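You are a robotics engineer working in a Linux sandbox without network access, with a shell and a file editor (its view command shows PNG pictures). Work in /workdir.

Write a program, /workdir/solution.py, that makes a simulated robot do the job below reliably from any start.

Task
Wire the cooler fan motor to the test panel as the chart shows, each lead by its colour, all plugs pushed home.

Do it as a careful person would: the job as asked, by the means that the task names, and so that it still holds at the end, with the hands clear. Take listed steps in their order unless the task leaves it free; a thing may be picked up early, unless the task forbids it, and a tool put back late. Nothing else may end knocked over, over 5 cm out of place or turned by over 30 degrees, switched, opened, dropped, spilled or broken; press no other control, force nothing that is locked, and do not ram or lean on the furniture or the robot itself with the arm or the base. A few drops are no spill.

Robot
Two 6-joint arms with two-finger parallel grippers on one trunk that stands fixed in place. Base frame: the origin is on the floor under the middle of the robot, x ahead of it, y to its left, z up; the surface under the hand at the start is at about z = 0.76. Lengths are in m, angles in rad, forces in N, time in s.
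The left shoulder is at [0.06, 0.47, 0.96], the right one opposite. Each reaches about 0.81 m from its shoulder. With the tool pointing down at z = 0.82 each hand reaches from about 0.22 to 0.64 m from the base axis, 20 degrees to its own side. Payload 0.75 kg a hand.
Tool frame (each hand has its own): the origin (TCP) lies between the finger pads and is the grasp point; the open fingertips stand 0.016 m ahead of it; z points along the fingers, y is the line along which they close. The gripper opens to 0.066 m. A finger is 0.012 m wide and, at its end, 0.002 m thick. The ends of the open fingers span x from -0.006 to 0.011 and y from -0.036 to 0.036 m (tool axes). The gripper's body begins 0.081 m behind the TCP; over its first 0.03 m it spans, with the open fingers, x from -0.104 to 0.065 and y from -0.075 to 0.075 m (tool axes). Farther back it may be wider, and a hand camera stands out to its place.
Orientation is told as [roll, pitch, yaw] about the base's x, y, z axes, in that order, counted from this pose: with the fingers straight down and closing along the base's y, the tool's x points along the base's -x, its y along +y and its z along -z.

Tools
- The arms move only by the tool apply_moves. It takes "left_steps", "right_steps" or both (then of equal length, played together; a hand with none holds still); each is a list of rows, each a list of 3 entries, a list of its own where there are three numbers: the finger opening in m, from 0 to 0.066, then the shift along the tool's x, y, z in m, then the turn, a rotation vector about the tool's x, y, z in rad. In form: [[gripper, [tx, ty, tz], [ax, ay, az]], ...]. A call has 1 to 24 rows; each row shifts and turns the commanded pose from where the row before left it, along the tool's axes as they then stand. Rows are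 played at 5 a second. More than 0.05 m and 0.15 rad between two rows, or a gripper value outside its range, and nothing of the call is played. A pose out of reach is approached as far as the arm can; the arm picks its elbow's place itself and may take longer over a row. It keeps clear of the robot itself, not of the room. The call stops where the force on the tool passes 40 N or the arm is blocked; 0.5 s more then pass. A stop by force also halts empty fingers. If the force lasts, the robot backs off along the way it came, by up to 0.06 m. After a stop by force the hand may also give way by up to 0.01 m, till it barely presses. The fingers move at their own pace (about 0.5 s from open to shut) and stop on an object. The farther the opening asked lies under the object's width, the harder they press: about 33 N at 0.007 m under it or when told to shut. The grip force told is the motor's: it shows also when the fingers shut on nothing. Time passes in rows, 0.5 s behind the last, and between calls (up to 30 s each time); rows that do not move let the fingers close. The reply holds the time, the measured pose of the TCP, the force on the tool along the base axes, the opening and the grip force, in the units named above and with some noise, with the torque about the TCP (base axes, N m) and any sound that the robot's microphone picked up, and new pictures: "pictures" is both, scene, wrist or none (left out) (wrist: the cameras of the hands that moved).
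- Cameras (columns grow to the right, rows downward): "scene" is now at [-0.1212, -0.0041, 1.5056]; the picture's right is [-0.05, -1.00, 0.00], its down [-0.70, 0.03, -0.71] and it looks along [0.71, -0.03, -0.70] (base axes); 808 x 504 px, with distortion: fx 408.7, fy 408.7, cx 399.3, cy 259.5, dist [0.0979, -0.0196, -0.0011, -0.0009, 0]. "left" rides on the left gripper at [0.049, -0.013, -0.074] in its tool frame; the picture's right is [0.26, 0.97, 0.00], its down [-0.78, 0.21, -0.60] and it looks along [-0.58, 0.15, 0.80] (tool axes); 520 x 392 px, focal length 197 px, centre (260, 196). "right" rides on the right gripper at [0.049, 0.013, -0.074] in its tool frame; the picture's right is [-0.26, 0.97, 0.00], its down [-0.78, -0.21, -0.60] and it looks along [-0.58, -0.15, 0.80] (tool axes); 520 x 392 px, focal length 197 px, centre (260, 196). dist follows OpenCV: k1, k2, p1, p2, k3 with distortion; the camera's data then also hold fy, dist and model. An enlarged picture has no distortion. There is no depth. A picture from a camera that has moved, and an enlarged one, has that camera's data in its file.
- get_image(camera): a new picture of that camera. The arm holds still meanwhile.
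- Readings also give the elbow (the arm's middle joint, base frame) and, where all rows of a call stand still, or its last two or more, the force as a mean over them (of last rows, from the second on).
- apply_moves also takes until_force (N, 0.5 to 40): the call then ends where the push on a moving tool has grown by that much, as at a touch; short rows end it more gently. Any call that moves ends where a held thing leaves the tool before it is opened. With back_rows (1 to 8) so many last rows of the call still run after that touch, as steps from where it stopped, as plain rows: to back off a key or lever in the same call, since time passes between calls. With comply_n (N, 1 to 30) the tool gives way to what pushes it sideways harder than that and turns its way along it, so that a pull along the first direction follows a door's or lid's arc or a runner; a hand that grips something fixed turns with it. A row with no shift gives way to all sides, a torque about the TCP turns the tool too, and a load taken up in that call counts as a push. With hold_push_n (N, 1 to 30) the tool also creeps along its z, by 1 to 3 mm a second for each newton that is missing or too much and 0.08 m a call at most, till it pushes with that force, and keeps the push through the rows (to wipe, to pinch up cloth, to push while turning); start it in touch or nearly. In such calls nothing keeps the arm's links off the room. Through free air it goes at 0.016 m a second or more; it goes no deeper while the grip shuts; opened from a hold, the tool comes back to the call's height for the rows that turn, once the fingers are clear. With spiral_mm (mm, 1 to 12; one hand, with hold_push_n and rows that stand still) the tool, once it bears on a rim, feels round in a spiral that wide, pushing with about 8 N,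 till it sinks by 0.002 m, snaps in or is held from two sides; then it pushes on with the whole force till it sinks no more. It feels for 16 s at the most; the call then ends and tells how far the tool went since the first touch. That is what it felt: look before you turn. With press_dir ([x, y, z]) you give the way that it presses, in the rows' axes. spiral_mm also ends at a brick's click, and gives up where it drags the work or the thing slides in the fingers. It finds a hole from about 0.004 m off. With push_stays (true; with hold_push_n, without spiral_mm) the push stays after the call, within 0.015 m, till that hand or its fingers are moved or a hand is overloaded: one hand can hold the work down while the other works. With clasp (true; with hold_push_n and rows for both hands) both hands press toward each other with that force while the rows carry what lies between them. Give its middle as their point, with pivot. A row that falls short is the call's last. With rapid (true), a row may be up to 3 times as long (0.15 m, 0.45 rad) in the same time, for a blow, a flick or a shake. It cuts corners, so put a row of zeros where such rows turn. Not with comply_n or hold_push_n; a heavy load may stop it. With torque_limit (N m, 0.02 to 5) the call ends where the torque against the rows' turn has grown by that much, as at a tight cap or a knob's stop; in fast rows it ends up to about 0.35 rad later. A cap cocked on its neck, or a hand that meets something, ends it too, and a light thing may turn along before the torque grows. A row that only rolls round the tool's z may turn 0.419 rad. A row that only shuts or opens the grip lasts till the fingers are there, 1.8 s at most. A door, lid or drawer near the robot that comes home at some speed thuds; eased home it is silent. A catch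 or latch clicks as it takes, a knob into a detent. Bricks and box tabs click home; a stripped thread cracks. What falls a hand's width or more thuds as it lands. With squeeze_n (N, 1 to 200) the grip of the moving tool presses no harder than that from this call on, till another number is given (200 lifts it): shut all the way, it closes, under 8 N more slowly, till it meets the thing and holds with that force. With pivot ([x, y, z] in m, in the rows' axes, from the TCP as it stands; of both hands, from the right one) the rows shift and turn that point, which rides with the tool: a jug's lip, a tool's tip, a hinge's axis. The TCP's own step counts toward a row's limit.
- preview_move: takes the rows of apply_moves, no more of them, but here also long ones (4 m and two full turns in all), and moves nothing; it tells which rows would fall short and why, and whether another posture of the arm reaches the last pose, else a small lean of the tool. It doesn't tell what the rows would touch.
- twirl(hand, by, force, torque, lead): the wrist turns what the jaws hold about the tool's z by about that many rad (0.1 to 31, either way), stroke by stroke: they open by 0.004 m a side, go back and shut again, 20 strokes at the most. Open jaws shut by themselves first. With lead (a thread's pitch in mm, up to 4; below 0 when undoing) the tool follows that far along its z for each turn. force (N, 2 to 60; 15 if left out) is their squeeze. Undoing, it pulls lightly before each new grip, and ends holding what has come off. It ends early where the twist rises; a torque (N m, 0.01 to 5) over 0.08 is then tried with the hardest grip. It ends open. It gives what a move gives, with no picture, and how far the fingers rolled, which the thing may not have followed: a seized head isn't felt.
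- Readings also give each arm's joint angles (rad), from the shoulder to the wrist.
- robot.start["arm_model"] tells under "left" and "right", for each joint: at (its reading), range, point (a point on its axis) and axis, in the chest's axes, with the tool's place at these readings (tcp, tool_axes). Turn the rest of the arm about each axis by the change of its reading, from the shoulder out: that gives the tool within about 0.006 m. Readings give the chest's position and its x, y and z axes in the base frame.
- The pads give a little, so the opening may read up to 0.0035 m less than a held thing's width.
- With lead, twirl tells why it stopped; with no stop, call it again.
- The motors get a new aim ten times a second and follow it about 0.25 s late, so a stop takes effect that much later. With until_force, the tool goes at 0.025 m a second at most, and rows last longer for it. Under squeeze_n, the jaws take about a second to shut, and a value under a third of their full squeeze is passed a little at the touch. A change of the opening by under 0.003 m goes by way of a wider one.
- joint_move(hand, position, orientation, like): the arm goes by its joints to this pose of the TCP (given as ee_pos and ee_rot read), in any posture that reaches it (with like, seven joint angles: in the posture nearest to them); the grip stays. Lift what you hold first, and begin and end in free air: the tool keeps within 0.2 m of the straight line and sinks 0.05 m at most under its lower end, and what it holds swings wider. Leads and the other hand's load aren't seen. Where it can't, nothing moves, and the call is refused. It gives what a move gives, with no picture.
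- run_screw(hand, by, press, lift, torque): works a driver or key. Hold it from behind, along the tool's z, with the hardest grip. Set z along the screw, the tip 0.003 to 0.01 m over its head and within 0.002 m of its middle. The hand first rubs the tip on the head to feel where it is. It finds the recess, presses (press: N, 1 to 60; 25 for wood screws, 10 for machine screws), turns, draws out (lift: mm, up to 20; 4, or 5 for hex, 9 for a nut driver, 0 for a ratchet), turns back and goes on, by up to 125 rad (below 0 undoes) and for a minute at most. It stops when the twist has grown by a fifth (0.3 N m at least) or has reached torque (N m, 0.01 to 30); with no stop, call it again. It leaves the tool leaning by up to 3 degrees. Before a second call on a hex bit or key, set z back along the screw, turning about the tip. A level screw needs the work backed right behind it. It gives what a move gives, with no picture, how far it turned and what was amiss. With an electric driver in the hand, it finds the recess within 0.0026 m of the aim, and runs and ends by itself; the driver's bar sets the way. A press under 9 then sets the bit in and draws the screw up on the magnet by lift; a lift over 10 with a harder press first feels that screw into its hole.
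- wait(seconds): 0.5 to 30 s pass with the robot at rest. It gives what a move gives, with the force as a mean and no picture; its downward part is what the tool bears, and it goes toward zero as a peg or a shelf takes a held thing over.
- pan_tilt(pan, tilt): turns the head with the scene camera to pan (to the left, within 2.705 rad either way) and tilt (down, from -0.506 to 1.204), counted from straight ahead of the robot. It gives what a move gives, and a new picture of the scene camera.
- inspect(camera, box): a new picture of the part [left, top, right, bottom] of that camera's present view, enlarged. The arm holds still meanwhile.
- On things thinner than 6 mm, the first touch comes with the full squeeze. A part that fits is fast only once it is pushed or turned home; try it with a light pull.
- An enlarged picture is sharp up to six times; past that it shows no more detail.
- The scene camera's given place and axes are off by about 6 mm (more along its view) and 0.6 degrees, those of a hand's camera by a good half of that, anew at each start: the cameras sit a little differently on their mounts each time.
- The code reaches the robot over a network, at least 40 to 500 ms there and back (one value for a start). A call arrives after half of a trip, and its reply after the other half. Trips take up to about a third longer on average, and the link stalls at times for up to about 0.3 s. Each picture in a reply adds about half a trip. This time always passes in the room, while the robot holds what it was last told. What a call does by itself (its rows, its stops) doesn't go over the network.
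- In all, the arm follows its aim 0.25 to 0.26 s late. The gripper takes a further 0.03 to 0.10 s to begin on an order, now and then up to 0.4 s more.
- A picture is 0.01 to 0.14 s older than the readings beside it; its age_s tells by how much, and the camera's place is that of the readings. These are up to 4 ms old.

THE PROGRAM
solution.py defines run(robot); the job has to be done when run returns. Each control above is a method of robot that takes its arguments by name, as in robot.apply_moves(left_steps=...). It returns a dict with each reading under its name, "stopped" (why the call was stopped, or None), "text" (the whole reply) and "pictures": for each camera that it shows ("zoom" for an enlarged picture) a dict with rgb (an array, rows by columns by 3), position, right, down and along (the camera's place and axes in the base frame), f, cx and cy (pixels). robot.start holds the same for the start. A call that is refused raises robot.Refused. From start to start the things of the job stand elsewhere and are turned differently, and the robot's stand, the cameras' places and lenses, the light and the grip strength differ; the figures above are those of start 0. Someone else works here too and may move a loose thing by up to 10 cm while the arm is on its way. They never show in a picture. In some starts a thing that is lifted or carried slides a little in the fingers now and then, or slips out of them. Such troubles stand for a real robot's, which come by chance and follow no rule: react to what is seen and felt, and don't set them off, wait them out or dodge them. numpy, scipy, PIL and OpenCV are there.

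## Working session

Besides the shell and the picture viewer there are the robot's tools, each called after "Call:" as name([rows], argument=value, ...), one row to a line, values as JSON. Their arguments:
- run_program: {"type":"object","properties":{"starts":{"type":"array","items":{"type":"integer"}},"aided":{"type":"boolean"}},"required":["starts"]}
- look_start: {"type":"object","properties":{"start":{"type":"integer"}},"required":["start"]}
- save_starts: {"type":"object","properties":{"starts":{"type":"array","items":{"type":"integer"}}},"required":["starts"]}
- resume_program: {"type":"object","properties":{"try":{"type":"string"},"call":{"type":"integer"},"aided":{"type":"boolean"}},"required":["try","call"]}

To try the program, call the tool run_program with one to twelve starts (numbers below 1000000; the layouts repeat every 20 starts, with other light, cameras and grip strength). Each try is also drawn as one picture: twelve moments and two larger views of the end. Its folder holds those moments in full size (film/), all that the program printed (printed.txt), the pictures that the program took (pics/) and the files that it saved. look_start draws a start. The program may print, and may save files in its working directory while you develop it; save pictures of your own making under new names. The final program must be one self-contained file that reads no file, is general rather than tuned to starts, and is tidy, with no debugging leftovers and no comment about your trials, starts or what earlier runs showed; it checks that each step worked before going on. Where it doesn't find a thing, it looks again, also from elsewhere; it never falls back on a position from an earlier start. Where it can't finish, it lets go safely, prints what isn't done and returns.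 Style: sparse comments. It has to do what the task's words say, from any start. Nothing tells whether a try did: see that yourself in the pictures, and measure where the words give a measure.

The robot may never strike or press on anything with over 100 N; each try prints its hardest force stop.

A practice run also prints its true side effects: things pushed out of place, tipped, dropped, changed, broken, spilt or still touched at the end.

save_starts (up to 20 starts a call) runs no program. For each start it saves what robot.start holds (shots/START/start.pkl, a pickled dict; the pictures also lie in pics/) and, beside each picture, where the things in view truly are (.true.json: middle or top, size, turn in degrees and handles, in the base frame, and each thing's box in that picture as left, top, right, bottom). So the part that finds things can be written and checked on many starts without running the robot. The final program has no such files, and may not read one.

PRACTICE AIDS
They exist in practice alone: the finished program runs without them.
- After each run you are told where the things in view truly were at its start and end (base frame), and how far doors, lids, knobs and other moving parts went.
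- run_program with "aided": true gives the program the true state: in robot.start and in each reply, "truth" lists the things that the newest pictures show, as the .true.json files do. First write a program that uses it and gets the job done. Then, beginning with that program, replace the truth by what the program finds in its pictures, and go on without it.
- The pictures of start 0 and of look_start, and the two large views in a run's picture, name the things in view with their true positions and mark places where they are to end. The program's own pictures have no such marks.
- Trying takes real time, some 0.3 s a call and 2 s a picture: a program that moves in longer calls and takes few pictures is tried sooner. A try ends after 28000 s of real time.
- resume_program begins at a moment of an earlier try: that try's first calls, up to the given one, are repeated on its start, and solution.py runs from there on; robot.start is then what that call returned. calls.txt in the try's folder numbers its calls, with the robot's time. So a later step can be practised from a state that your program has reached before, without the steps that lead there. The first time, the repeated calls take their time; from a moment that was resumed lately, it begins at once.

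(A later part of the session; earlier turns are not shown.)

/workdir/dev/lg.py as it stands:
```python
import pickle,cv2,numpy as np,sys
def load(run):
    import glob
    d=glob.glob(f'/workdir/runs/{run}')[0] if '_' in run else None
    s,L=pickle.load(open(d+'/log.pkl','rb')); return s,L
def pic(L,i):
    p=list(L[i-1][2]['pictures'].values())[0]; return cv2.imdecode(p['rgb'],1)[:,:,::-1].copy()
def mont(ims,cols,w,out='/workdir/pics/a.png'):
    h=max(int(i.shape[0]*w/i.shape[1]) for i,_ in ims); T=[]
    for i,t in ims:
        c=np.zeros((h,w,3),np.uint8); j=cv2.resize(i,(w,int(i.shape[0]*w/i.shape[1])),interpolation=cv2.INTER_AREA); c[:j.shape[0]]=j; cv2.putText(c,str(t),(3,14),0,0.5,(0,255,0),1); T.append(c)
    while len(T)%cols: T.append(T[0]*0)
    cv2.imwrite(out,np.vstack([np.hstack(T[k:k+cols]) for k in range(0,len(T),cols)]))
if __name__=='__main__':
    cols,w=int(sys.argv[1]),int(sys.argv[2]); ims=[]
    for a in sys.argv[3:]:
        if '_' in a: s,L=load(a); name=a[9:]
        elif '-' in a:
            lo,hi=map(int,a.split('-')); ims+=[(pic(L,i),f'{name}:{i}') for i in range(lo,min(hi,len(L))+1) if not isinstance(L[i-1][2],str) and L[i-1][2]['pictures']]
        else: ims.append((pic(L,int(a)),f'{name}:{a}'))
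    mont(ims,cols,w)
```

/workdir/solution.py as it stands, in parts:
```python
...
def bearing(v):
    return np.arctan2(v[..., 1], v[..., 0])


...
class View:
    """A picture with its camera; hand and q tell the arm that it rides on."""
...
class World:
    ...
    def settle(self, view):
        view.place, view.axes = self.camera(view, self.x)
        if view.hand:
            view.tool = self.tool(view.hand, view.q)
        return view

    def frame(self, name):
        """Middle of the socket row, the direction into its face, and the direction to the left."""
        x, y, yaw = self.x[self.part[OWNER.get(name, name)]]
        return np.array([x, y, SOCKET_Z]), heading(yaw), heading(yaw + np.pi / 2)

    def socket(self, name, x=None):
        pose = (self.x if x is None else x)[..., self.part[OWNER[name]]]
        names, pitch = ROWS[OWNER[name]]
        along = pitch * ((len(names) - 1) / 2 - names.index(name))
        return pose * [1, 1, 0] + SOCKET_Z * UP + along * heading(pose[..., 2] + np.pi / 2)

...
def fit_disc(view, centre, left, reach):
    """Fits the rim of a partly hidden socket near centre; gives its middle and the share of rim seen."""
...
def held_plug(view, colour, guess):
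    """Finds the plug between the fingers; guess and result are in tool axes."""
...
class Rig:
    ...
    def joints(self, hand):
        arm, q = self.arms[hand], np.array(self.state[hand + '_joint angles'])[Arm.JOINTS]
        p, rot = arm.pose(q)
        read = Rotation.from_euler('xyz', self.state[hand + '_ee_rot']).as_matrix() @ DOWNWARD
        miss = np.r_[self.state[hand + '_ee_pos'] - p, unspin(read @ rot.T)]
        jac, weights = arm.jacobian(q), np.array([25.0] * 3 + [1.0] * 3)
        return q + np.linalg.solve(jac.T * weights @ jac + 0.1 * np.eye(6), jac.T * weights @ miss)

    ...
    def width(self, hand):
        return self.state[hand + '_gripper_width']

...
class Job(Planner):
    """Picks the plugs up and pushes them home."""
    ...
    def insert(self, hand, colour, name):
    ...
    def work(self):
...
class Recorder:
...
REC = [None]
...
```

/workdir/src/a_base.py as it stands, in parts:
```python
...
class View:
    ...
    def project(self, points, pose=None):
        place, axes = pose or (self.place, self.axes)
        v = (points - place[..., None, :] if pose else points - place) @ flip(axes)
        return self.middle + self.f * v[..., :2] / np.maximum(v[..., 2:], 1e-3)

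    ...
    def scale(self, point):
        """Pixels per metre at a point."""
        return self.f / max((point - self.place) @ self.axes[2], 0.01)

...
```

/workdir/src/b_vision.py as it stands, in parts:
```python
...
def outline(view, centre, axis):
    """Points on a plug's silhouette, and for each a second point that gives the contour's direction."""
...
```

```bash
cd /workdir; ls runs; for d in runs/010*; do echo == $d; cat $d/trace.txt | grep -v "^ *[0-9]* *locate\|fingertip" | cut -c1-170; done | head -230
```

```text
002_start0
003_start0
004_start0
005_start0
006_start0
006_start12
006_start7
007_start10
008_start4
009_start0
009_start12
009_start2
010_start0
010_start12
010_start13
010_start2
== runs/010_start0
   0 > look ()
   6 > calibrate (left)
   8   sight (view, 3) -> {COM,N,OUT,2.5 uF,4 uF}
  10   sight (view, 3) -> {START,COM,RUN,4 uF,2.5 uF,IN,L,OUT,N}
  12   sight (view, 3) -> {IN,COM,2.5 uF,OUT,4 uF,N,START,RUN,L}
  13 > calibrate (right)
  15   sight (view, 3) -> {L,IN,OUT}
  17   sight (view, 3) -> {4 uF,IN,2.5 uF,L,START,COM,OUT,N}
  19   sight (view, 3) -> {IN,L,2.5 uF,N,4 uF,OUT}
  20 > look ()
  23   loose_plugs (yellow, (view, view, view)) -> (Plug([385.4 148.8 765.7],[-0.01 -1.    0.  ],0.96), Plug([341.6 149.1 765.7],[-0.01 -1.    0.  ],0.96))
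  23   choose (yellow, (Plug([385.4 148.8 765.7],[-0.01 -1.    0.  ],0.96), Plug([341.6 149.1 765.7],[-0.01 -1.    0.  ],0.96))) -> Plan(1.8 left t26 s0 Plug([341.6 149.1
  23 > pick (yellow, Plan(1.8 left t26 s0 Plug([341.6 149.1 765.7],[-0.01 -1.    0.  ],0.96) OUT))
  25   spot (left, yellow, Plug([341.6 149.1 765.7],[-0.01 -1.    0.  ],0.96), 0.0250) -> Plug([342.7 149.8 765.7],[-0. -1. -0.],0.93)
  27   spot (left, yellow, Plug([342.7 149.8 765.7],[-0. -1. -0.],0.93), 0.0120) -> Plug([342.6 150.6 765.7],[-0. -1.  0.],0.94)
  28   ! stopped in row 4 (left hand): the force on the tool changed by as much as was asked; the commanded pose now li None 
  28   touch_down (left, [0.3426 0.156  0.7792], R) -> -0.0021
  31   held_plug (view, yellow, Plug([ 1.1  0.  14.5],[-0.9   0.    0.44],1.00)) -> Plug([-0.3 -0.6 11.8],[-0.9   0.01  0.43],0.85)
  31 > insert (left, yellow, OUT)
  31   approach (left, OUT) -> (-0.5236, [ 1.1656  0.8345  0.905  -0.3081  0.7431  1.4098])
  34   sight (view, 1) -> {L,IN,2.5 uF,4 uF,OUT}
  36   held_plug (view, yellow, Plug([-0.3 -0.6 11.8],[-0.9   0.01  0.43],0.85)) -> Plug([-0.5  0.1 10.9],[-0.88  0.01  0.47],1.00)
  36   fit_disc (view, [ 0.4501 -0.1381  0.8   ], [-0.0106  0.9999  0.    ], 0.0070) -> ([ 0.4501 -0.136   0.8003], 0.5750)
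  38   held_plug (view, yellow, Plug([-0.5  0.1 10.9],[-0.88  0.01  0.47],1.00)) -> Plug([-0.8  0.1 11. ],[-0.89  0.01  0.46],1.00)
  38   fit_disc (view, [ 0.4503 -0.1379  0.8   ], [-0.0098  1.      0.    ], 0.0040) -> ([ 0.4503 -0.1376  0.8003], 0.4000)
  39      front tip [-4.8 -2.1 -0.2] F [-5.3 10.3  2.8] heard None
  40      2 tip [-2.1 -1.4 -0.1] F [-7.7 15.   2.2] heard None
  41      6 tip [-2.1 -4.  -0.7] F [-10.   16.2   3.5] heard None
  43      10 tip [-1.9 -5.4 -1.4] F [-9.2 15.5  2.6] heard None
  44      14 tip [-2.  -7.7 -2. ] F [-11.3  17.8   3.2] heard None
  46      18 tip [-1.7 -8.8 -2.5] F [-11.7  16.3   3.4] heard None
  47      22 tip [ -1.6 -10.4  -3. ] F [-12.5  17.4   3.3] heard None
  49      26 tip [ -1.4 -13.1  -3.8] F [-13.3  20.6   2.7] heard None
  50      30 tip [ -1.3 -14.1  -3.9] F [-14.5  19.2   4.1] heard None
  52      34 tip [ -1.2 -16.5  -4.8] F [-16.7  20.7   4.3] heard None
  53      38 tip [ -0.8 -18.6  -5.4] F [-17.2  22.4   4.2] heard None
  54      42 tip [ -0.8 -21.   -6. ] F [-18.5  21.6   3.7] heard None
  55      relax tip [ -2.3 -16.9 -20.3] F [  8.7 -18.5  -4.3] heard None
== runs/010_start12
   0 > look ()
   6 > calibrate (left)
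   8   sight (view, 3) -> {4 uF,2.5 uF,N,COM}
  10   sight (view, 3) -> {START,COM,RUN,2.5 uF,OUT,IN,L,N,4 uF}
  12   sight (view, 3) -> {RUN,START,COM,N,4 uF,2.5 uF,IN,OUT,L}
  13 > calibrate (right)
  15   sight (view, 3) -> {IN,OUT,L}
  17   sight (view, 3) -> {N,4 uF,COM,L,2.5 uF,OUT,START,IN}
  19   sight (view, 3) -> {IN,L,4 uF,2.5 uF,OUT,N}
  20 > look ()
  23   loose_plugs (yellow, (view, view, view)) -> (Plug([410.  343.6 765.7],[ 0.4  -0.91  0.  ],0.90), Plug([369.7 326.1 765.7],[ 0.41 -0.91  0.  ],0.88))
  23   choose (yellow, (Plug([410.  343.6 765.7],[ 0.4  -0.91  0.  ],0.90), Plug([369.7 326.1 765.7],[ 0.41 -0.91  0.  ],0.88))) -> Plan(0.5 left t16 s0 Plug([410.  343.6
  23 > pick (yellow, Plan(0.5 left t16 s0 Plug([410.  343.6 765.7],[ 0.4  -0.91  0.  ],0.90) RUN))
  25   spot (left, yellow, Plug([410.  343.6 765.7],[ 0.4  -0.91  0.  ],0.90), 0.0250) -> Plug([413.9 340.7 765.7],[ 0.4  -0.92 -0.  ],0.89)
  27   spot (left, yellow, Plug([413.9 340.7 765.7],[ 0.4  -0.92 -0.  ],0.89), 0.0120) -> Plug([414.5 341.1 765.7],[ 0.4  -0.91  0.  ],0.88)
  28   ! stopped in row 4 (left hand): the force on the tool changed by as much as was asked; the commanded pose now li None 
  28   touch_down (left, [0.4132 0.344  0.7784], R) -> -0.0006
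  31   held_plug (view, yellow, Plug([ 0.4  0.  13.1],[-0.96  0.    0.28],1.00)) -> Plug([ 1.  -0.8  9.8],[-0.95  0.03  0.31],0.92)
  31 > insert (left, yellow, RUN)
  31   approach (left, RUN) -> (0.0000, [ 0.7474  0.0659  2.0465 -0.267   0.8343  0.9711])
  34   sight (view, 1) -> {N,COM,START}
  36   held_plug (view, yellow, Plug([ 1.  -0.8  9.8],[-0.95  0.03  0.31],0.92)) -> Plug([0.7 0.1 9.6],[-0.94  0.02  0.34],1.00)
  36   fit_disc (view, [0.4396 0.2368 0.8   ], [-0.02    0.9998  0.    ], 0.0070) -> ([0.4396 0.2374 0.8021], 0.8500)
  38   held_plug (view, yellow, Plug([0.7 0.1 9.6],[-0.94  0.02  0.34],1.00)) -> Plug([0.8 0.2 9.6],[-0.94  0.02  0.34],1.00)
  38   fit_disc (view, [0.4411 0.236  0.8   ], [-0.0179  0.9998  0.    ], 0.0040) -> ([0.4411 0.2361 0.8004], 0.6000)
  39      front tip [-3.7 -1.4 -0.9] F [-6.3  5.3  1.1] heard None
  40      2 tip [-0.1  0.2 -0.1] F [-6.7  3.9  1.7] heard None
  41      6 tip [ 2.2  0.  -0.1] F [-10.7   6.7   5.8] heard None
  43      10 tip [ 5.  -0.1 -0.1] F [-13.4   7.8   6.4] heard None
  44      14 tip [ 5.4 -0.4 -1.3] F [-16.5   8.    8.4] heard None
  46      18 tip [ 5.8 -0.3 -2.9] F [-19.9   9.1   8.6] heard None
  47      22 tip [ 6.7 -0.5 -5.3] F [-23.3  10.5   8.9] heard None
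  49      26 tip [ 7.5 -0.7 -6.6] F [-25.6  11.9   9.7] heard None
  50      30 tip [ 8.7 -0.9 -8.2] F [-29.4  13.2  10.4] heard None
  52      34 tip [10.9 -0.8 -9.6] F [-30.1  13.9  10.1] heard None
  53      38 tip [ 13.3  -1.  -10.5] F [-31.3  14.2   9.2] heard None
  54      42 tip [ 16.5  -0.9 -11.6] F [-31.5  13.9   7.3] heard None
  55      relax tip [ 16.4   0.1 -11.3] F [-0.9  2.   2.4] heard None
== runs/010_start13
   0 > look ()
   6 > calibrate (left)
   8   sight (view, 3) -> {2.5 uF,4 uF,N,COM}
  10   sight (view, 3) -> {START,OUT,4 uF,2.5 uF,COM,N,L,RUN,IN}
  12   sight (view, 3) -> {L,IN,OUT,RUN,N,2.5 uF,4 uF,START,COM}
  13 > calibrate (right)
  15   sight (view, 3) -> {L,IN,2.5 uF}
  17   sight (view, 3) -> {L,IN,4 uF,N,2.5 uF,RUN,COM,OUT,START}
  19   sight (view, 3) -> {OUT,L,IN,4 uF,2.5 uF,N}
  20 > look ()
  23   loose_plugs (yellow, (view, view, view)) -> (Plug([305.2 324.8 765.7],[-0.18 -0.98  0.  ],1.00), Plug([261.8 332.4 765.7],[-0.18 -0.98  0.  ],1.00))
  23   choose (yellow, (Plug([305.2 324.8 765.7],[-0.18 -0.98  0.  ],1.00), Plug([261.8 332.4 765.7],[-0.18 -0.98  0.  ],1.00))) -> Plan(0.7 left t16 s0 Plug([305.2 324.8
  23 > pick (yellow, Plan(0.7 left t16 s0 Plug([305.2 324.8 765.7],[-0.18 -0.98  0.  ],1.00) RUN))
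  25   spot (left, yellow, Plug([305.2 324.8 765.7],[-0.18 -0.98  0.  ],1.00), 0.0250) -> Plug([309.1 324.6 765.7],[-0.18 -0.98 -0.  ],0.99)
  27   spot (left, yellow, Plug([309.1 324.6 765.7],[-0.18 -0.98 -0.  ],0.99), 0.0120) -> Plug([309.8 324.9 765.7],[-0.18 -0.98  0.  ],0.96)
  28   ! stopped in row 4 (left hand): the force on the tool changed by as much as was asked; the commanded pose now li None 
  28   touch_down (left, [0.3104 0.328  0.7784], R) -> -0.0013
  31   held_plug (view, yellow, Plug([ 0.4  0.  13.1],[-0.96  0.    0.28],1.00)) -> Plug([1.7 1.8 9.9],[-0.95  0.01  0.32],0.86)
  31 > insert (left, yellow, RUN)
  31   approach (left, RUN) -> (0.0000, [ 1.0494 -0.0957  2.2445 -0.3609  0.9273  1.3651])
  34   sight (view, 1) -> {COM,START}
  36   held_plug (view, yellow, Plug([1.7 1.8 9.9],[-0.95  0.01  0.32],0.86)) -> Plug([ 0.5  0.2 10.8],[-0.94 -0.    0.33],0.78)
  36   fit_disc (view, [0.3361 0.2378 0.8   ], [-0.1023  0.9947  0.    ], 0.0070) -> ([0.336  0.2386 0.8015], 0.8000)
  38   held_plug (view, yellow, Plug([ 0.5  0.2 10.8],[-0.94 -0.    0.33],0.78)) -> Plug([ 0.8  0.1 10.1],[-0.94  0.    0.33],0.86)
  38   fit_disc (view, [0.3377 0.2374 0.8   ], [-0.1002  0.995   0.    ], 0.0040) -> ([0.3376 0.2376 0.7999], 0.5500)
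  39      front tip [-4.  -2.4  0.4] F [-3.1  5.4  0.6] heard None
  40      2 tip [ 0.7 -0.2  0.2] F [-4.3  5.7  2.3] heard None
  41      6 tip [ 2.4 -0.5 -0.2] F [-8.5  6.7  6.2] heard None
  43      10 tip [ 4.1 -0.5 -0.2] F [-7.4  6.3  4.4] heard None
  44      14 tip [ 5.5 -0.5 -0.3] F [-11.4   7.8   6.9] heard None
  46      18 tip [ 6.2 -0.8 -1.7] F [-15.4   8.6   9.2] heard None
  47      22 tip [ 6.5 -1.  -3.1] F [-18.2  10.8   6.2] heard None
  49      26 tip [ 6.9 -1.1 -4.4] F [-21.3  12.4   8.6] heard None
  50      30 tip [ 7.7 -1.3 -5.5] F [-24.3  11.    9.4] heard None
  52      34 tip [ 8.5 -1.5 -6.5] F [-26.6  11.8  10.2] heard None
  53      38 tip [10.5 -1.5 -7.4] F [-27.3  11.9   8.7] heard None
  54      42 tip [13.  -1.3 -8.2] F [-28.7  12.6   7.6] heard None
  55      relax tip [13.3 -0.  -7.8] F [ 0.8 -1.   1.1] heard None
== runs/010_start2
   0 > look ()
   6 > calibrate (left)
   8   sight (view, 3) -> {OUT,2.5 uF,4 uF,N,COM,START}
  10   sight (view, 3) -> {OUT,COM,L,IN,START,2.5 uF,4 uF,N,RUN}
  12   sight (view, 3) -> {IN,OUT,L,RUN,START,N,2.5 uF,COM,4 uF}
  13 > calibrate (right)
  15   sight (view, 3) -> {IN,OUT,2.5 uF,L}
  17   sight (view, 3) -> {COM,START,4 uF,2.5 uF,IN,OUT,L,N}
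  19   sight (view, 3) -> {4 uF,2.5 uF,L,N,IN,OUT}
  20 > look ()
  23   loose_plugs (yellow, (view, view, view)) -> (Plug([239.8 296.9 765.7],[ 0.12 -0.99  0.  ],0.96), Plug([283.4 302.2 765.7],[ 0.12 -0.99  0.  ],0.92))
  23   choose (yellow, (Plug([239.8 296.9 765.7],[ 0.12 -0.99  0.  ],0.96), Plug([283.4 302.2 765.7],[ 0.12 -0.99  0.  ],0.92))) -> Plan(0.6 left t16 s0 Plug([283.4 302.2
  23 > pick (yellow, Plan(0.6 left t16 s0 Plug([283.4 302.2 765.7],[ 0.12 -0.99  0.  ],0.92) RUN))
  25   spot (left, yellow, Plug([283.4 302.2 765.7],[ 0.12 -0.99  0.  ],0.92), 0.0250) -> Plug([289.1 300.7 765.7],[ 0.13 -0.99 -0.  ],1.00)
  27   spot (left, yellow, Plug([289.1 300.7 765.7],[ 0.13 -0.99 -0.  ],1.00), 0.0120) -> Plug([289.5 301.5 765.7],[ 0.13 -0.99  0.01],1.00)
  28   ! stopped in row 5 (left hand): the force on the tool changed by as much as was asked; the commanded pose now li None 
  28   touch_down (left, [0.2891 0.3047 0.7784], R) -> -0.0014
  31   held_plug (view, yellow, Plug([ 0.4  0.  13.1],[-0.96  0.    0.28],1.00)) -> Plug([2.1 0.5 9.9],[-0.95  0.02  0.3 ],0.86)
  31 > insert (left, yellow, RUN)
  31   approach (left, RUN) -> (0.0000, [ 1.1831 -0.0093  2.1363 -0.3378  0.9551  1.3299])
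  34   sight (view, 1) -> {N,START,COM}
  36   held_plug (view, yellow, Plug([2.1 0.5 9.9],[-0.95  0.02  0.3 ],0.86)) -> Plug([ 0.9 -0.  10.1],[-0.95  0.01  0.32],0.82)
  36   fit_disc (view, [0.3093 0.1842 0.8   ], [-0.0387  0.9993  0.    ], 0.0070) -> ([0.3093 0.1851 0.8019], 0.9000)
  38   held_plug (view, yellow, Plug([ 0.9 -0.  10.1],[-0.95  0.01  0.32],0.82)) -> Plug([ 0.8 -0.   9.8],[-0.94  0.01  0.33],0.85)
  38   fit_disc (view, [0.3113 0.1834 0.8   ], [-0.0355  0.9994  0.    ], 0.0040) -> ([0.3112 0.1836 0.8004], 0.6500)
  39      front tip [-3.5 -0.4  0.5] F [-2.4  5.2  1.4] heard None
  40      2 tip [ 0.8 -0.  -0.5] F [-3.5  5.3  5.4] heard None
  41      6 tip [ 2.2  0.2 -0.5] F [-5.5  6.4  4.1] heard None
  43      10 tip [ 3.5 -0.3 -0.8] F [-9.8  9.   7.7] heard None
  44      14 tip [ 5.  -0.4 -2.3] F [-10.5  10.    6.2] heard None
  46      18 tip [ 6.8 -0.7 -3.5] F [-14.4  12.4   7.9] heard None
  47      22 tip [ 7.  -0.8 -3.9] F [-16.   12.4   7.4] heard None
  49      26 tip [ 7.5 -1.  -5.6] F [-19.3  13.6   8.5] heard None
  50      30 tip [ 7.9 -1.1 -6.4] F [-21.9  15.9   8.1] heard None
  52      34 tip [ 8.9 -1.  -7.7] F [-24.6  18.1   7.6] heard None
  53      38 tip [11.8 -1.1 -8.9] F [-26.4  17.    8.8] heard None
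  54      42 tip [ 14.2  -1.  -10. ] F [-26.6  17.9   8.8] heard None
  55      relax tip [14.1 -0.1 -9.7] F [-0.4 -0.2  5.8] heard None
```

View /workdir/start0/pics/000_scene.png

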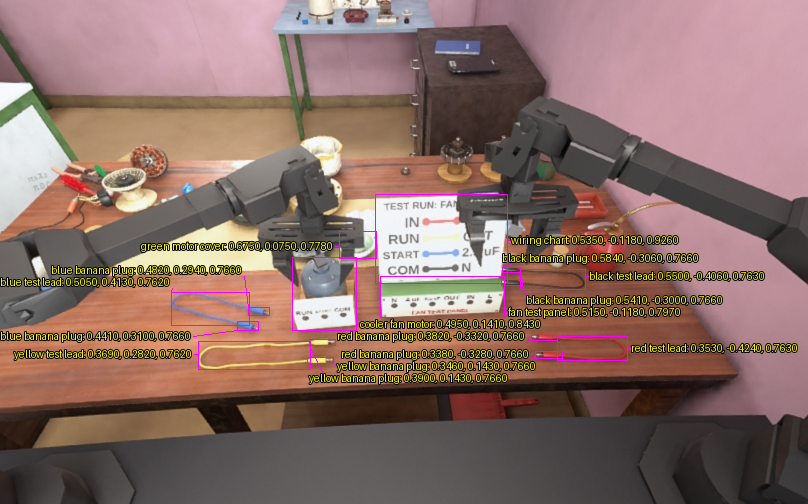

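```bash
cd /workdir; ls runs/010_start12 | head -20; cat dev/tk.py dev/tk2.py; python3 dev/lg.py 4 400 010_start12 38 42 45 48 51 010_start0 38 42 45
```

```text
calls.txt
film
film.png
log.pkl
pics
printed.txt
solution.py
trace.txt
import sys; sys.path.insert(0,'dev'); from lg import *
exec(''.join(open('src/'+f).read() for f in ('a_base.py','b_vision.py','c_motion.py')))
np.set_printoptions(precision=3,suppress=True,linewidth=190)
for run in sys.argv[1:]:
    s,L=load(run)
    class R: start=s
    rig=Rig(R); h='left'; a=rig.arms[h]; p,rot=np.array(s[h+'_ee_pos']),Rotation.from_euler('xyz',s[h+'_ee_rot']).as_matrix()@DOWNWARD
    X=[];Y=[]
    for i,(n,k,r) in enumerate(L,1):
        if n!='apply_moves' or h+'_steps' not in k: continue
        rig.state=r; q=rig.joints(h)
        if i==39: p,rot=a.pose(q)
        if i<=39: continue
        for g,t,w in k[h+'_steps']: p=p+rot@t; rot=rot@spin(w)
        qc=a.nearest(p,rot,q); tau=a.jacobian(q).T@np.r_[r[h+'_force'],r[h+'_moment']]
        pl=[t for t in r['truth'] if t['name']=='yellow banana plug' and t['centre'][2]>0.775]
        if i<55: X.append(qc-q); Y.append(tau)
        print(i,(qc-q)*1e3,tau,[(t['centre'],t['yaw'],t['tilt']) for t in pl],r[h+'_gripper_width'])
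    X=np.array(X);Y=np.array(Y); print(run,'K',np.array([-np.polyfit(X[:,j],Y[:,j],1)[0] for j in range(6)]),'corr',np.array([np.corrcoef(X[:,j],Y[:,j])[0,1] for j in range(6)]))
import sys; sys.path.insert(0,'dev'); from lg import *
exec(''.join(open('src/'+f).read() for f in ('a_base.py','b_vision.py','c_motion.py')))
np.set_printoptions(precision=3,suppress=True,linewidth=190)
im=np.full((700,1800,3),255,np.uint8); cols=[(0,0,255),(0,160,0),(255,0,0),(0,0,0),(200,0,200)]
for c,run in zip(cols,sys.argv[1:]):
    s,L=load(run)
    class R: start=s
    rig=Rig(R)
    for h in HANDS:
        a=rig.arms[h]; p,rot=a.pose(a.at); seg=0
        for i,(n,k,r) in enumerate(L,1):
            if n!='apply_moves' or h+'_steps' not in k: continue
            rig.state=r; q=np.array(r[h+'_joint angles'])[Arm.JOINTS]
            for g,t,w in k[h+'_steps']: p=p+rot@t; rot=rot@spin(w)
            if r['stopped']:
                p,rot=a.pose(q); seg+=1; continue
            qc=a.nearest(p,rot,q); tau=a.jacobian(q).T@np.r_[r[h+'_force'],r[h+'_moment']]
            for j in range(6):
                x0,y0=300+600*(j%3),175+350*(j//3); cv2.line(im,(x0-290,y0),(x0+290,y0),(200,200,200)); cv2.line(im,(x0,y0-170),(x0,y0+170),(200,200,200))
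                cv2.circle(im,(int(x0+(qc-q)[j]*4000),int(y0+tau[j]*[35,35,15,60,28,600][j])),3,c,-1 if seg else 1)
cv2.imwrite('pics/a.png',im)
```

View /workdir/pics/a.png

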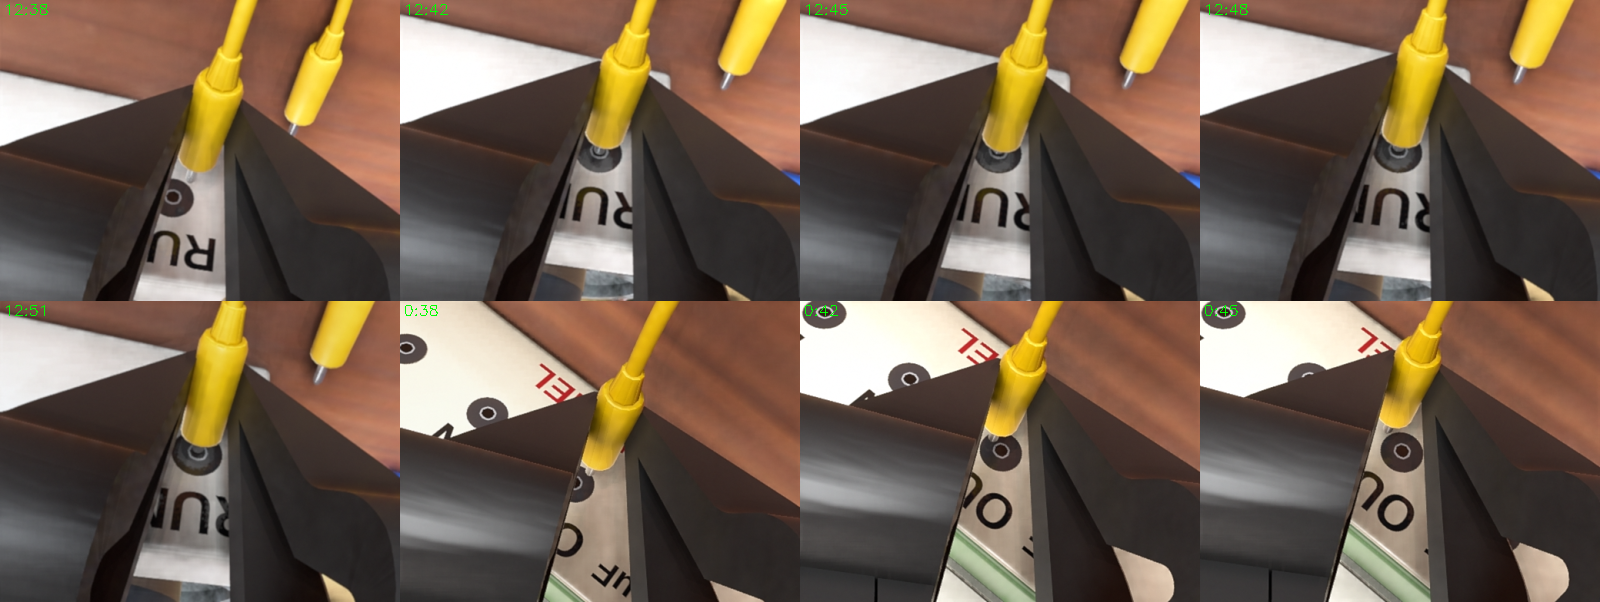

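```bash
cd /workdir; cat > dev/rp.py <<'E'
import sys; sys.path.insert(0,'/workdir/dev')
from lg import *
import glob, types
class End(BaseException): pass
class Replay:
    class Refused(Exception): pass
    def __init__(s,run,hook=None,upto=10**9):
        s.start,s.L=load(run); s.i=0; s.hook=hook; s.upto=upto
    def __getattr__(s,name):
        def call(**k):
            if s.i>=min(len(s.L),s.upto): raise End
            n,kk,r=s.L[s.i]; s.i+=1
            if n!=name: print('replay diverged at',s.i,n,name); raise End
            if isinstance(r,str): raise s.Refused(r)
            r=dict(r,pictures={c:dict(p,rgb=cv2.imdecode(p['rgb'],1)) for c,p in r.get('pictures',{}).items()})
            if s.hook: s.hook(s.i,n,kk,r)
            return r
        return call
def module(run):
    m=types.ModuleType('sol'); path=f'/workdir/runs/{run}/solution.py' if '_' in run else run
    exec(compile(open(path).read(),path,'exec'),m.__dict__); return m
def replay(run,hook=None,upto=10**9,m=None):
    m=m or module(run); R=Replay(run,None,upto); m.REC[0]=rec=m.Recorder(R); job=m.Job(rec)
    if hook: R.hook=lambda i,n,k,r: hook(m,job,i,n,k,r)
    try: job.work()
    except End: pass
    except Exception as e: print('ended',repr(e))
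    return m,job,R
E
cat > dev/a1.py <<'E'
from rp import *
np.set_printoptions(precision=1,suppress=True,linewidth=190)
run=sys.argv[1]; name=sys.argv[2]
def hook(m,job,i,n,k,r):
    if i<36 or n!='inspect': return
    h='left'; q=job.joints(h); v=job.world.settle(m.View(r['pictures']['zoom'],h,q,job.width(h)))
    o,inw,left=job.world.frame(name); B=np.array([inw,left,m.UP]); S=job.world.socket(name)
    held=m.held_plug(v,'yellow',job.held[h]); p,rot=v.tool
    c,share=m.fit_disc(v,S,left,0.007)
    T=[t for t in r.get('truth',[]) if t['name']=='yellow banana plug' and t['centre'][2]>0.775]
    print(i,'tcp',B@(p-S)*1e3,'held',held.centre*1e3,'pitch %.1f sc %.2f'%(np.degrees(np.arcsin(held.axis[2])),held.score),'est centre',B@(p+rot@held.centre-S)*1e3,'tilt %.1f yaw %.1f'%(90+np.degrees(np.arcsin((rot@held.axis)[2])),np.degrees(m.bearing(rot@held.axis))),'disc',B@(c-S)*1e3,'%.2f'%share,[(B@(t['centre']-S)*1e3,t['yaw'],t['tilt']) for t in T], job.state[h+'_force'])
    if i==36: print([t for t in r['truth'] if 'motor' in t['name'] or 'panel' in t['name']], np.degrees(m.bearing(inw)), S*1e3)
replay(run,hook)
E
cd dev; python3 a1.py 010_start12 RUN; python3 a1.py 010_start2 RUN;  python3 a1.py 010_start13 RUN; python3 a1.py 010_start0 OUT
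```

```text
36 tcp [-54.6799   2.1271   9.6657] held [0.7402 0.1267 9.5984] pitch 19.8 sc 1.00 est centre [-52.3533   2.1205   0.3233] tilt 88.6 yaw 0.5 disc [-0.      0.6175  2.0805] 0.85 [(array([-47.5687,   0.1958,  -1.    ]), 152.0, 93)] [1.5, -1.6, 3.2]
[{'name': 'cooler fan motor', 'centre': [0.508, 0.198, 0.843], 'size': [0.128, 0.13, 0.165], 'yaw': -89.0, 'tilt': 0, 'foot_top_z': [0.76, 0.925]}, {'name': 'green motor cover', 'centre': [0.675, 0.125, 0.778], 'size': [0.09, 0.086, 0.031], 'yaw': 90.0, 'tilt': 0, 'foot_top_z': [0.763, 0.794]}, {'name': 'fan test panel', 'centre': [0.513, -0.055, 0.797], 'size': [0.27, 0.125, 0.074], 'yaw': -95.0, 'tilt': 0, 'foot_top_z': [0.76, 0.834]}, {'name': 'grey motor cover', 'centre': [0.703, 0.255, 0.778], 'size': [0.135, 0.128, 0.031], 'yaw': 90.0, 'tilt': 0, 'foot_top_z': [0.763, 0.794]}] 1.1445920880373768 [439.5632 236.7545 800.    ]
38 tcp [-43.5251   4.056    8.5074] held [0.7995 0.1772 9.558 ] pitch 19.9 sc 1.00 est centre [-41.1087   4.2777  -0.7736] tilt 89.5 yaw 1.5 disc [-0.      0.0819  0.4329] 0.60 [(array([-36.0731,   3.6081,  -1.    ]), 169.0, 94)] [-5.9, 4.7, 1.1]
42 tcp [-28.3349  -0.1684   9.1823] held [1.1305 0.0583 9.5666] pitch 19.3 sc 0.97 est centre [-26.1513  -0.1127  -0.2001] tilt 90.5 yaw 0.9 disc [ 0.     -0.2776  0.0421] 0.47 [(array([-21.2841,   0.3891,   0.    ]), 168.0, 95)] [-10.8, 6.5, 5.8]
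45 tcp [-24.9777  -0.735    8.3524] held [0.9384 0.2482 9.6048] pitch 16.1 sc 1.00 est centre [-22.7067  -0.4154  -1.025 ] tilt 93.1 yaw 1.4 disc [ 0.     -0.481   0.1995] 0.47 [(array([-18.2846,   0.3359,  -1.    ]), 176.0, 96)] [-16.6, 7.7, 8.4]
48 tcp [-23.4957  -1.0502   4.7956] held [0.9833 0.1344 8.3461] pitch 11.2 sc 1.00 est centre [-21.8     -0.7799  -3.432 ] tilt 97.1 yaw 2.0 disc [ 0.     -0.6295  0.3099] 0.50 [(array([-17.3025,  -0.6816,  -3.    ]), 180.0, 102)] [-23.5, 10.1, 8.9]
51 tcp [-21.4335  -1.6166   2.22  ] held [1.947  0.3494 7.421 ] pitch 6.3 sc 1.00 est centre [-21.0403  -1.0779  -5.4311] tilt 101.3 yaw 2.5 disc [-0.     -0.7646  0.3363] 0.53 [(array([-17.3025,  -0.6816,  -5.    ]), -177.0, 107)] [-29.6, 12.7, 10.4]
ended Stop()
36 tcp [-55.9664   2.2188  11.3885] held [ 0.8648 -0.004  10.1146] pitch 18.8 sc 0.82 est centre [-53.7228   2.1659   1.4882] tilt 88.9 yaw 1.6 disc [0.     0.8852 1.8626] 0.90 [(array([-52.3067,   0.7879,   1.    ]), -175.0, 93)] [1.3, -0.6, 2.9]
[{'name': 'cooler fan motor', 'centre': [0.376, 0.146, 0.843], 'size': [0.128, 0.13, 0.165], 'yaw': -88.0, 'tilt': 0, 'foot_top_z': [0.76, 0.925]}, {'name': 'fan test panel', 'centre': [0.391, -0.084, 0.797], 'size': [0.27, 0.125, 0.074], 'yaw': -90.0, 'tilt': 0, 'foot_top_z': [0.76, 0.834]}, {'name': 'green motor cover', 'centre': [0.575, 0.125, 0.778], 'size': [0.09, 0.086, 0.031], 'yaw': 90.0, 'tilt': 0, 'foot_top_z': [0.763, 0.794]}] 2.215320541411342 [309.2981 184.2346 800.    ]
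38 tcp [-42.0974   2.4939   9.6211] held [ 0.8174 -0.0109  9.7776] pitch 19.1 sc 0.85 est centre [-39.7652   2.4457   0.0907] tilt 89.4 yaw 2.2 disc [-0.      0.2038  0.3779] 0.65 [(array([-38.1711,   2.9146,   0.    ]), -176.0, 94)] [-3.2, 4.1, 2.0]
42 tcp [-28.2281   0.0324   9.0234] held [ 0.8255 -0.2009  9.738 ] pitch 18.0 sc 1.00 est centre [-25.8239  -0.1615  -0.4493] tilt 91.1 yaw 2.4 disc [ 0.     -0.2009  0.2592] 0.50 [(array([-24.3985,   0.4492,   0.    ]), -173.0, 94)] [-5.7, 6.2, 4.1]
45 tcp [-25.3448  -0.692    7.4237] held [0.9146 0.1533 9.6936] pitch 14.7 sc 0.97 est centre [-23.0962  -0.5133  -2.0493] tilt 94.1 yaw 3.3 disc [-0.     -0.0986  0.2538] 0.50 [(array([-21.4004,   0.3433,  -1.    ]), 176.0, 97)] [-10.8, 9.6, 6.2]
48 tcp [-23.2614  -1.0168   6.0365] held [1.4756 0.3689 9.3454] pitch 12.0 sc 0.97 est centre [-21.7141  -0.6024  -3.2953] tilt 96.4 yaw 3.5 disc [-0.     -0.2507  0.2109] 0.47 [(array([-20.401,   0.308,  -2.   ]), 177.0, 100)] [-16.4, 11.8, 7.4]
51 tcp [-22.2574  -1.253    3.9447] held [1.3488 0.2915 8.3586] pitch 8.7 sc 0.90 est centre [-21.0215  -0.8785  -4.428 ] tilt 98.9 yaw 3.7 disc [ 0.     -0.4615  0.602 ] 0.53 [(array([-19.4016,   0.2727,  -4.    ]), 178.0, 104)] [-22.4, 15.1, 8.1]
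ended Stop()
36 tcp [-54.7955   1.0309   9.6983] held [ 0.4848  0.2137 10.7643] pitch 19.3 sc 0.78 est centre [-51.8529   1.1414  -0.6689] tilt 89.1 yaw 5.3 disc [-0.      0.7597  1.5456] 0.80 [(array([-55.3168,   0.8637,  -1.    ]), 179.0, 93)] [-0.1, -1.6, 3.2]
[{'name': 'cooler fan motor', 'centre': [0.4, 0.204, 0.843], 'size': [0.128, 0.13, 0.165], 'yaw': -84.0, 'tilt': 0, 'foot_top_z': [0.76, 0.925]}, {'name': 'fan test panel', 'centre': [0.406, -0.038, 0.797], 'size': [0.27, 0.125, 0.074], 'yaw': -86.0, 'tilt': 0, 'foot_top_z': [0.76, 0.834]}, {'name': 'green motor cover', 'centre': [0.575, 0.125, 0.778], 'size': [0.09, 0.086, 0.031], 'yaw': 90.0, 'tilt': 0, 'foot_top_z': [0.763, 0.794]}] 5.874358132802755 [336.1148 237.8024 800.    ]
38 tcp [-42.5228   2.0278  10.7651] held [ 0.8056  0.0578 10.0721] pitch 19.3 sc 0.86 est centre [-39.9955   2.0713   0.9819] tilt 89.8 yaw 5.7 disc [-0.      0.244  -0.0871] 0.55 [(array([-42.5775,   2.9091,   2.    ]), -170.0, 93)] [-3.5, 5.2, 2.1]
42 tcp [-28.1256  -0.6949   9.6311] held [1.257  0.111  9.6113] pitch 18.2 sc 1.00 est centre [-26.1676  -0.5644   0.138 ] tilt 91.0 yaw 6.7 disc [-0.     -0.1248  0.1086] 0.47 [(array([-28.6319,   0.4509,   0.    ]), -170.0, 94)] [-9.1, 5.8, 6.2]
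45 tcp [-25.015   -0.5481   9.6647] held [ 1.1155 -0.0812  9.4309] pitch 17.9 sc 1.00 est centre [-23.0044  -0.5827   0.3831] tilt 91.1 yaw 6.5 disc [-0.     -0.4033  0.2969] 0.42 [(array([-25.6471,   0.1497,   0.    ]), -168.0, 94)] [-12.1, 6.6, 6.9]
48 tcp [-23.9368  -1.1604   7.1103] held [1.2622 0.1413 9.5577] pitch 12.8 sc 1.00 est centre [-22.1038  -0.9253  -2.3526] tilt 95.7 yaw 7.0 disc [ 0.     -0.5198 -0.0242] 0.45 [(array([-24.6521,   0.0493,  -2.    ]), -176.0, 98)] [-19.2, 8.9, 6.2]
51 tcp [-22.6221  -1.4777   4.9195] held [1.3183 0.1195 8.9096] pitch 9.1 sc 0.94 est centre [-21.1282  -1.2068  -3.959 ] tilt 98.9 yaw 7.3 disc [ 0.     -0.8064  0.1725] 0.42 [(array([-23.6572,  -0.0511,  -3.    ]), -176.0, 102)] [-25.3, 8.5, 9.4]
ended Stop()
36 tcp [-58.6467   8.1354   7.6422] held [-0.456   0.0866 10.931 ] pitch 28.0 sc 1.00 est centre [-53.5003   3.2853  -0.706 ] tilt 88.1 yaw -0.7 disc [0.     2.1367 0.3051] 0.57 [(array([-48.1077,  -1.3578,   0.    ]), 92.0, 91)] [-3.8, 11.9, 1.7]
[{'name': 'fan test panel', 'centre': [0.515, -0.118, 0.797], 'size': [0.27, 0.125, 0.074], 'yaw': -89.0, 'tilt': 0, 'foot_top_z': [0.76, 0.834]}, {'name': 'cooler fan motor', 'centre': [0.495, 0.141, 0.843], 'size': [0.128, 0.13, 0.165], 'yaw': -86.0, 'tilt': 0, 'foot_top_z': [0.76, 0.925]}, {'name': 'green motor cover', 'centre': [0.675, 0.075, 0.778], 'size': [0.09, 0.086, 0.031], 'yaw': 90.0, 'tilt': 0, 'foot_top_z': [0.763, 0.794]}] 0.6071752554154665 [ 450.0906 -138.1325  800.    ]
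38 tcp [-44.3886   8.0649   6.2117] held [-0.7628  0.0711 11.0191] pitch 27.5 sc 1.00 est centre [-38.5738   3.4104  -1.945 ] tilt 90.1 yaw 1.0 disc [-0.      0.3585  0.273 ] 0.40 [(array([-31.3241,   0.2369,  -2.    ]), 96.0, 92)] [-5.4, 12.8, 2.6]
42 tcp [-35.793    1.0359   7.6859] held [-0.9882 -0.1022 11.2795] pitch 26.9 sc 0.93 est centre [-29.7991  -3.9207  -0.5432] tilt 90.2 yaw 0.4 disc [0.     0.7663 0.3074] 0.82 [(array([-23.3904,  -7.8866,   0.    ]), 94.0, 92)] [-10.2, 16.1, 3.5]
45 tcp [-35.5611  -2.4023   6.5216] held [-0.9906 -0.2906 11.1446] pitch 26.9 sc 1.00 est centre [-29.7034  -7.5038  -1.5364] tilt 90.0 yaw -0.0 disc [-0.      0.6282  0.3579] 0.90 [(array([-23.42  , -10.8864,  -1.    ]), 94.0, 92)] [-11.5, 17.7, 3.2]
48 tcp [-35.161   -5.1662   5.5854] held [-0.6893 -0.1513 10.916 ] pitch 27.0 sc 0.96 est centre [-29.6916 -10.1261  -2.4857] tilt 89.6 yaw 0.0 disc [0.     0.9852 0.2511] 0.78 [(array([-23.4497, -13.8863,  -2.    ]), 93.0, 91)] [-12.7, 17.3, 3.3]
51 tcp [-34.7894  -8.5338   4.8221] held [-0.3404 -0.0302 10.693 ] pitch 27.4 sc 0.96 est centre [-29.8106 -13.4027  -3.2997] tilt 89.2 yaw -0.9 disc [-0.      1.2477  0.2619] 0.65 [(array([-23.4893, -17.8861,  -3.    ]), 92.0, 91)] [-14.7, 19.1, 4.1]
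ended Stop()
```

```bash
cd /workdir/dev; cat > a2.py <<'E'
from rp import *
ims=[]
for run,idx in (('010_start12',38),('010_start13',38),('010_start0',45)):
    def hook(m,job,i,n,k,r):
        if i!=idx: return
        h='left'; q=job.joints(h); v=job.world.settle(m.View(r['pictures']['zoom'],h,q,job.width(h)))
        held=m.held_plug(v,'yellow',job.held[h]); p,rot=v.tool
        c,a=p+rot@held.centre,rot@held.axis
        pts=m.outline(v,c,a)[0]; u=v.project(c); x0,y0=int(u[0]-75),int(u[1]-130); y0=max(y0,0)
        im=cv2.resize(r['pictures']['zoom']['rgb'][y0:y0+240,x0:x0+150,::-1],None,fx=4,fy=4,interpolation=cv2.INTER_CUBIC)
        for w in v.project(pts): cv2.circle(im,(int((w[0]-x0+.5)*4),int((w[1]-y0+.5)*4)),2,(255,0,0),-1)
        for s in (0.015,0.020,0.025,0.028,0.030): w=v.project(c+s*a); cv2.circle(im,(int((w[0]-x0+.5)*4),int((w[1]-y0+.5)*4)),2,(0,0,255),-1)
        ims.append((im,run)); print(v.scale(c))
    replay(run,hook,idx)
mont(ims,3,600)
E
python3 a2.py
```

```text
4957.794088016903
5049.458706077634
4656.867971070977
```

View /workdir/pics/a.png

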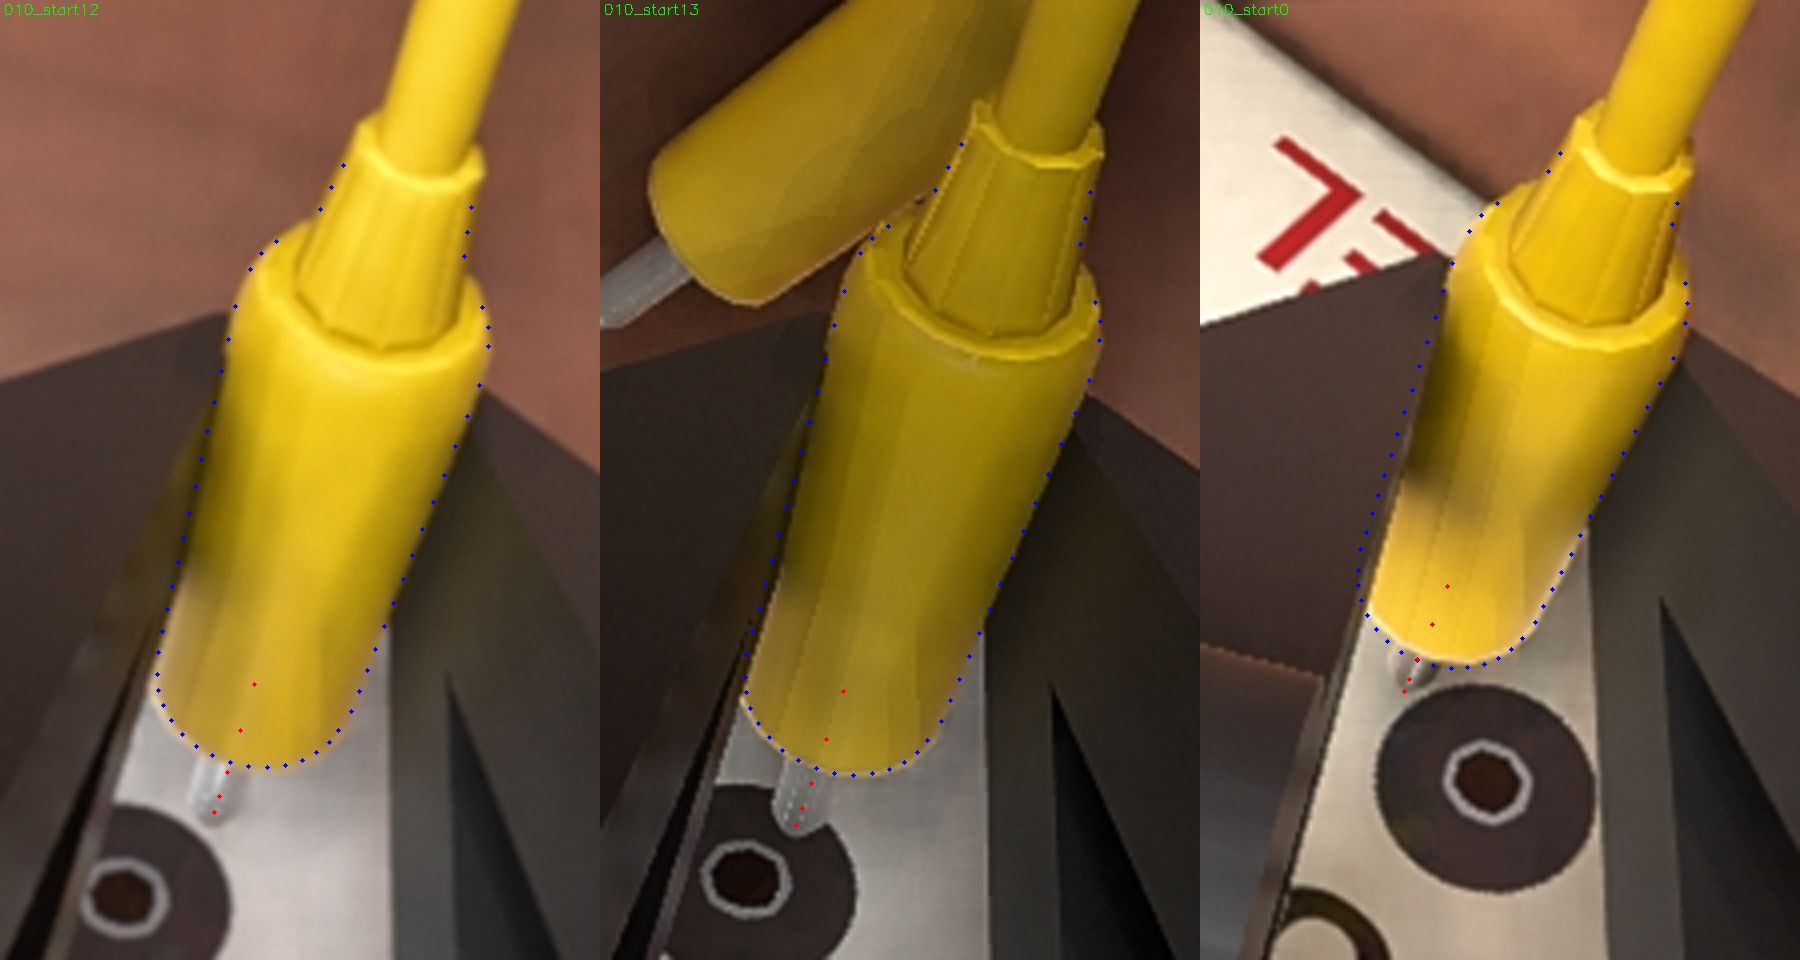

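```bash
cd /workdir/dev; cat > a3.py <<'E'
from rp import *
D=[]
for run in ('010_start12','010_start13','010_start2','010_start0'):
    def hook(m,job,i,n,k,r):
        if i==27: print([(t['name'],t['centre'],t['size'],t['yaw'],t['tilt']) for t in r['truth'] if 'yellow banana' in t['name']])
        if i<31 or n!='inspect': return
        h='left'; q=job.joints(h); v=job.world.settle(m.View(r['pictures']['zoom'],h,q,job.width(h)))
        T=[t for t in r.get('truth',[]) if t['name']=='yellow banana plug' and t['centre'][2]>0.785]
        if i==31: print(T)
        if T: D.append((run,i,r['pictures']['zoom'],q,job.width(h),v.place,v.axes,v.tool,tuple(job.held[h]),T[0]['tilt']))
    replay(run,hook)
pickle.dump(D,open('held.pkl','wb')); print(len(D))
E
python3 a3.py; grep -h -i "plug" ../runs/009_start12/printed.txt | head
```

```text
[('yellow banana plug', [0.376, 0.323, 0.766], [0.011, 0.011, 0.052], 23.0, 90), ('yellow banana plug', [0.416, 0.34, 0.766], [0.011, 0.011, 0.052], 23.0, 90)]
[{'name': 'yellow banana plug', 'centre': [0.414, 0.341, 0.838], 'size': [0.011, 0.011, 0.052], 'yaw': 31.0, 'tilt': 90, 'foot_top_z': [0.833, 0.844]}]
ended Stop()
[('yellow banana plug', [0.258, 0.33, 0.766], [0.011, 0.011, 0.052], -11.0, 90), ('yellow banana plug', [0.301, 0.322, 0.766], [0.011, 0.011, 0.052], -11.0, 90)]
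[{'name': 'yellow banana plug', 'centre': [0.306, 0.326, 0.841], 'size': [0.011, 0.011, 0.052], 'yaw': -169.0, 'tilt': 90, 'foot_top_z': [0.835, 0.847]}]
ended Stop()
[('yellow banana plug', [0.243, 0.293, 0.766], [0.011, 0.011, 0.052], 6.0, 90), ('yellow banana plug', [0.286, 0.298, 0.766], [0.011, 0.011, 0.052], 6.0, 90)]
[{'name': 'yellow banana plug', 'centre': [0.288, 0.299, 0.84], 'size': [0.011, 0.011, 0.052], 'yaw': 158.0, 'tilt': 91, 'foot_top_z': [0.834, 0.846]}]
ended Stop()
[('yellow banana plug', [0.346, 0.143, 0.766], [0.011, 0.011, 0.052], -1.0, 90), ('yellow banana plug', [0.39, 0.143, 0.766], [0.011, 0.011, 0.052], -1.0, 90)]
[{'name': 'yellow banana plug', 'centre': [0.346, 0.143, 0.84], 'size': [0.011, 0.011, 0.052], 'yaw': 159.0, 'tilt': 91, 'foot_top_z': [0.833, 0.846]}]
ended Stop()
28
the yellow plug did not go into OUT
the fingers did not close on the yellow plug alone
the blue plug sits badly in the fingers
the red plug did not go into L
Not done: the yellow lead is not plugged into OUT.
Not done: the blue lead is not plugged into 2.5 uF.
Not done: the black lead is not plugged into COM.
```

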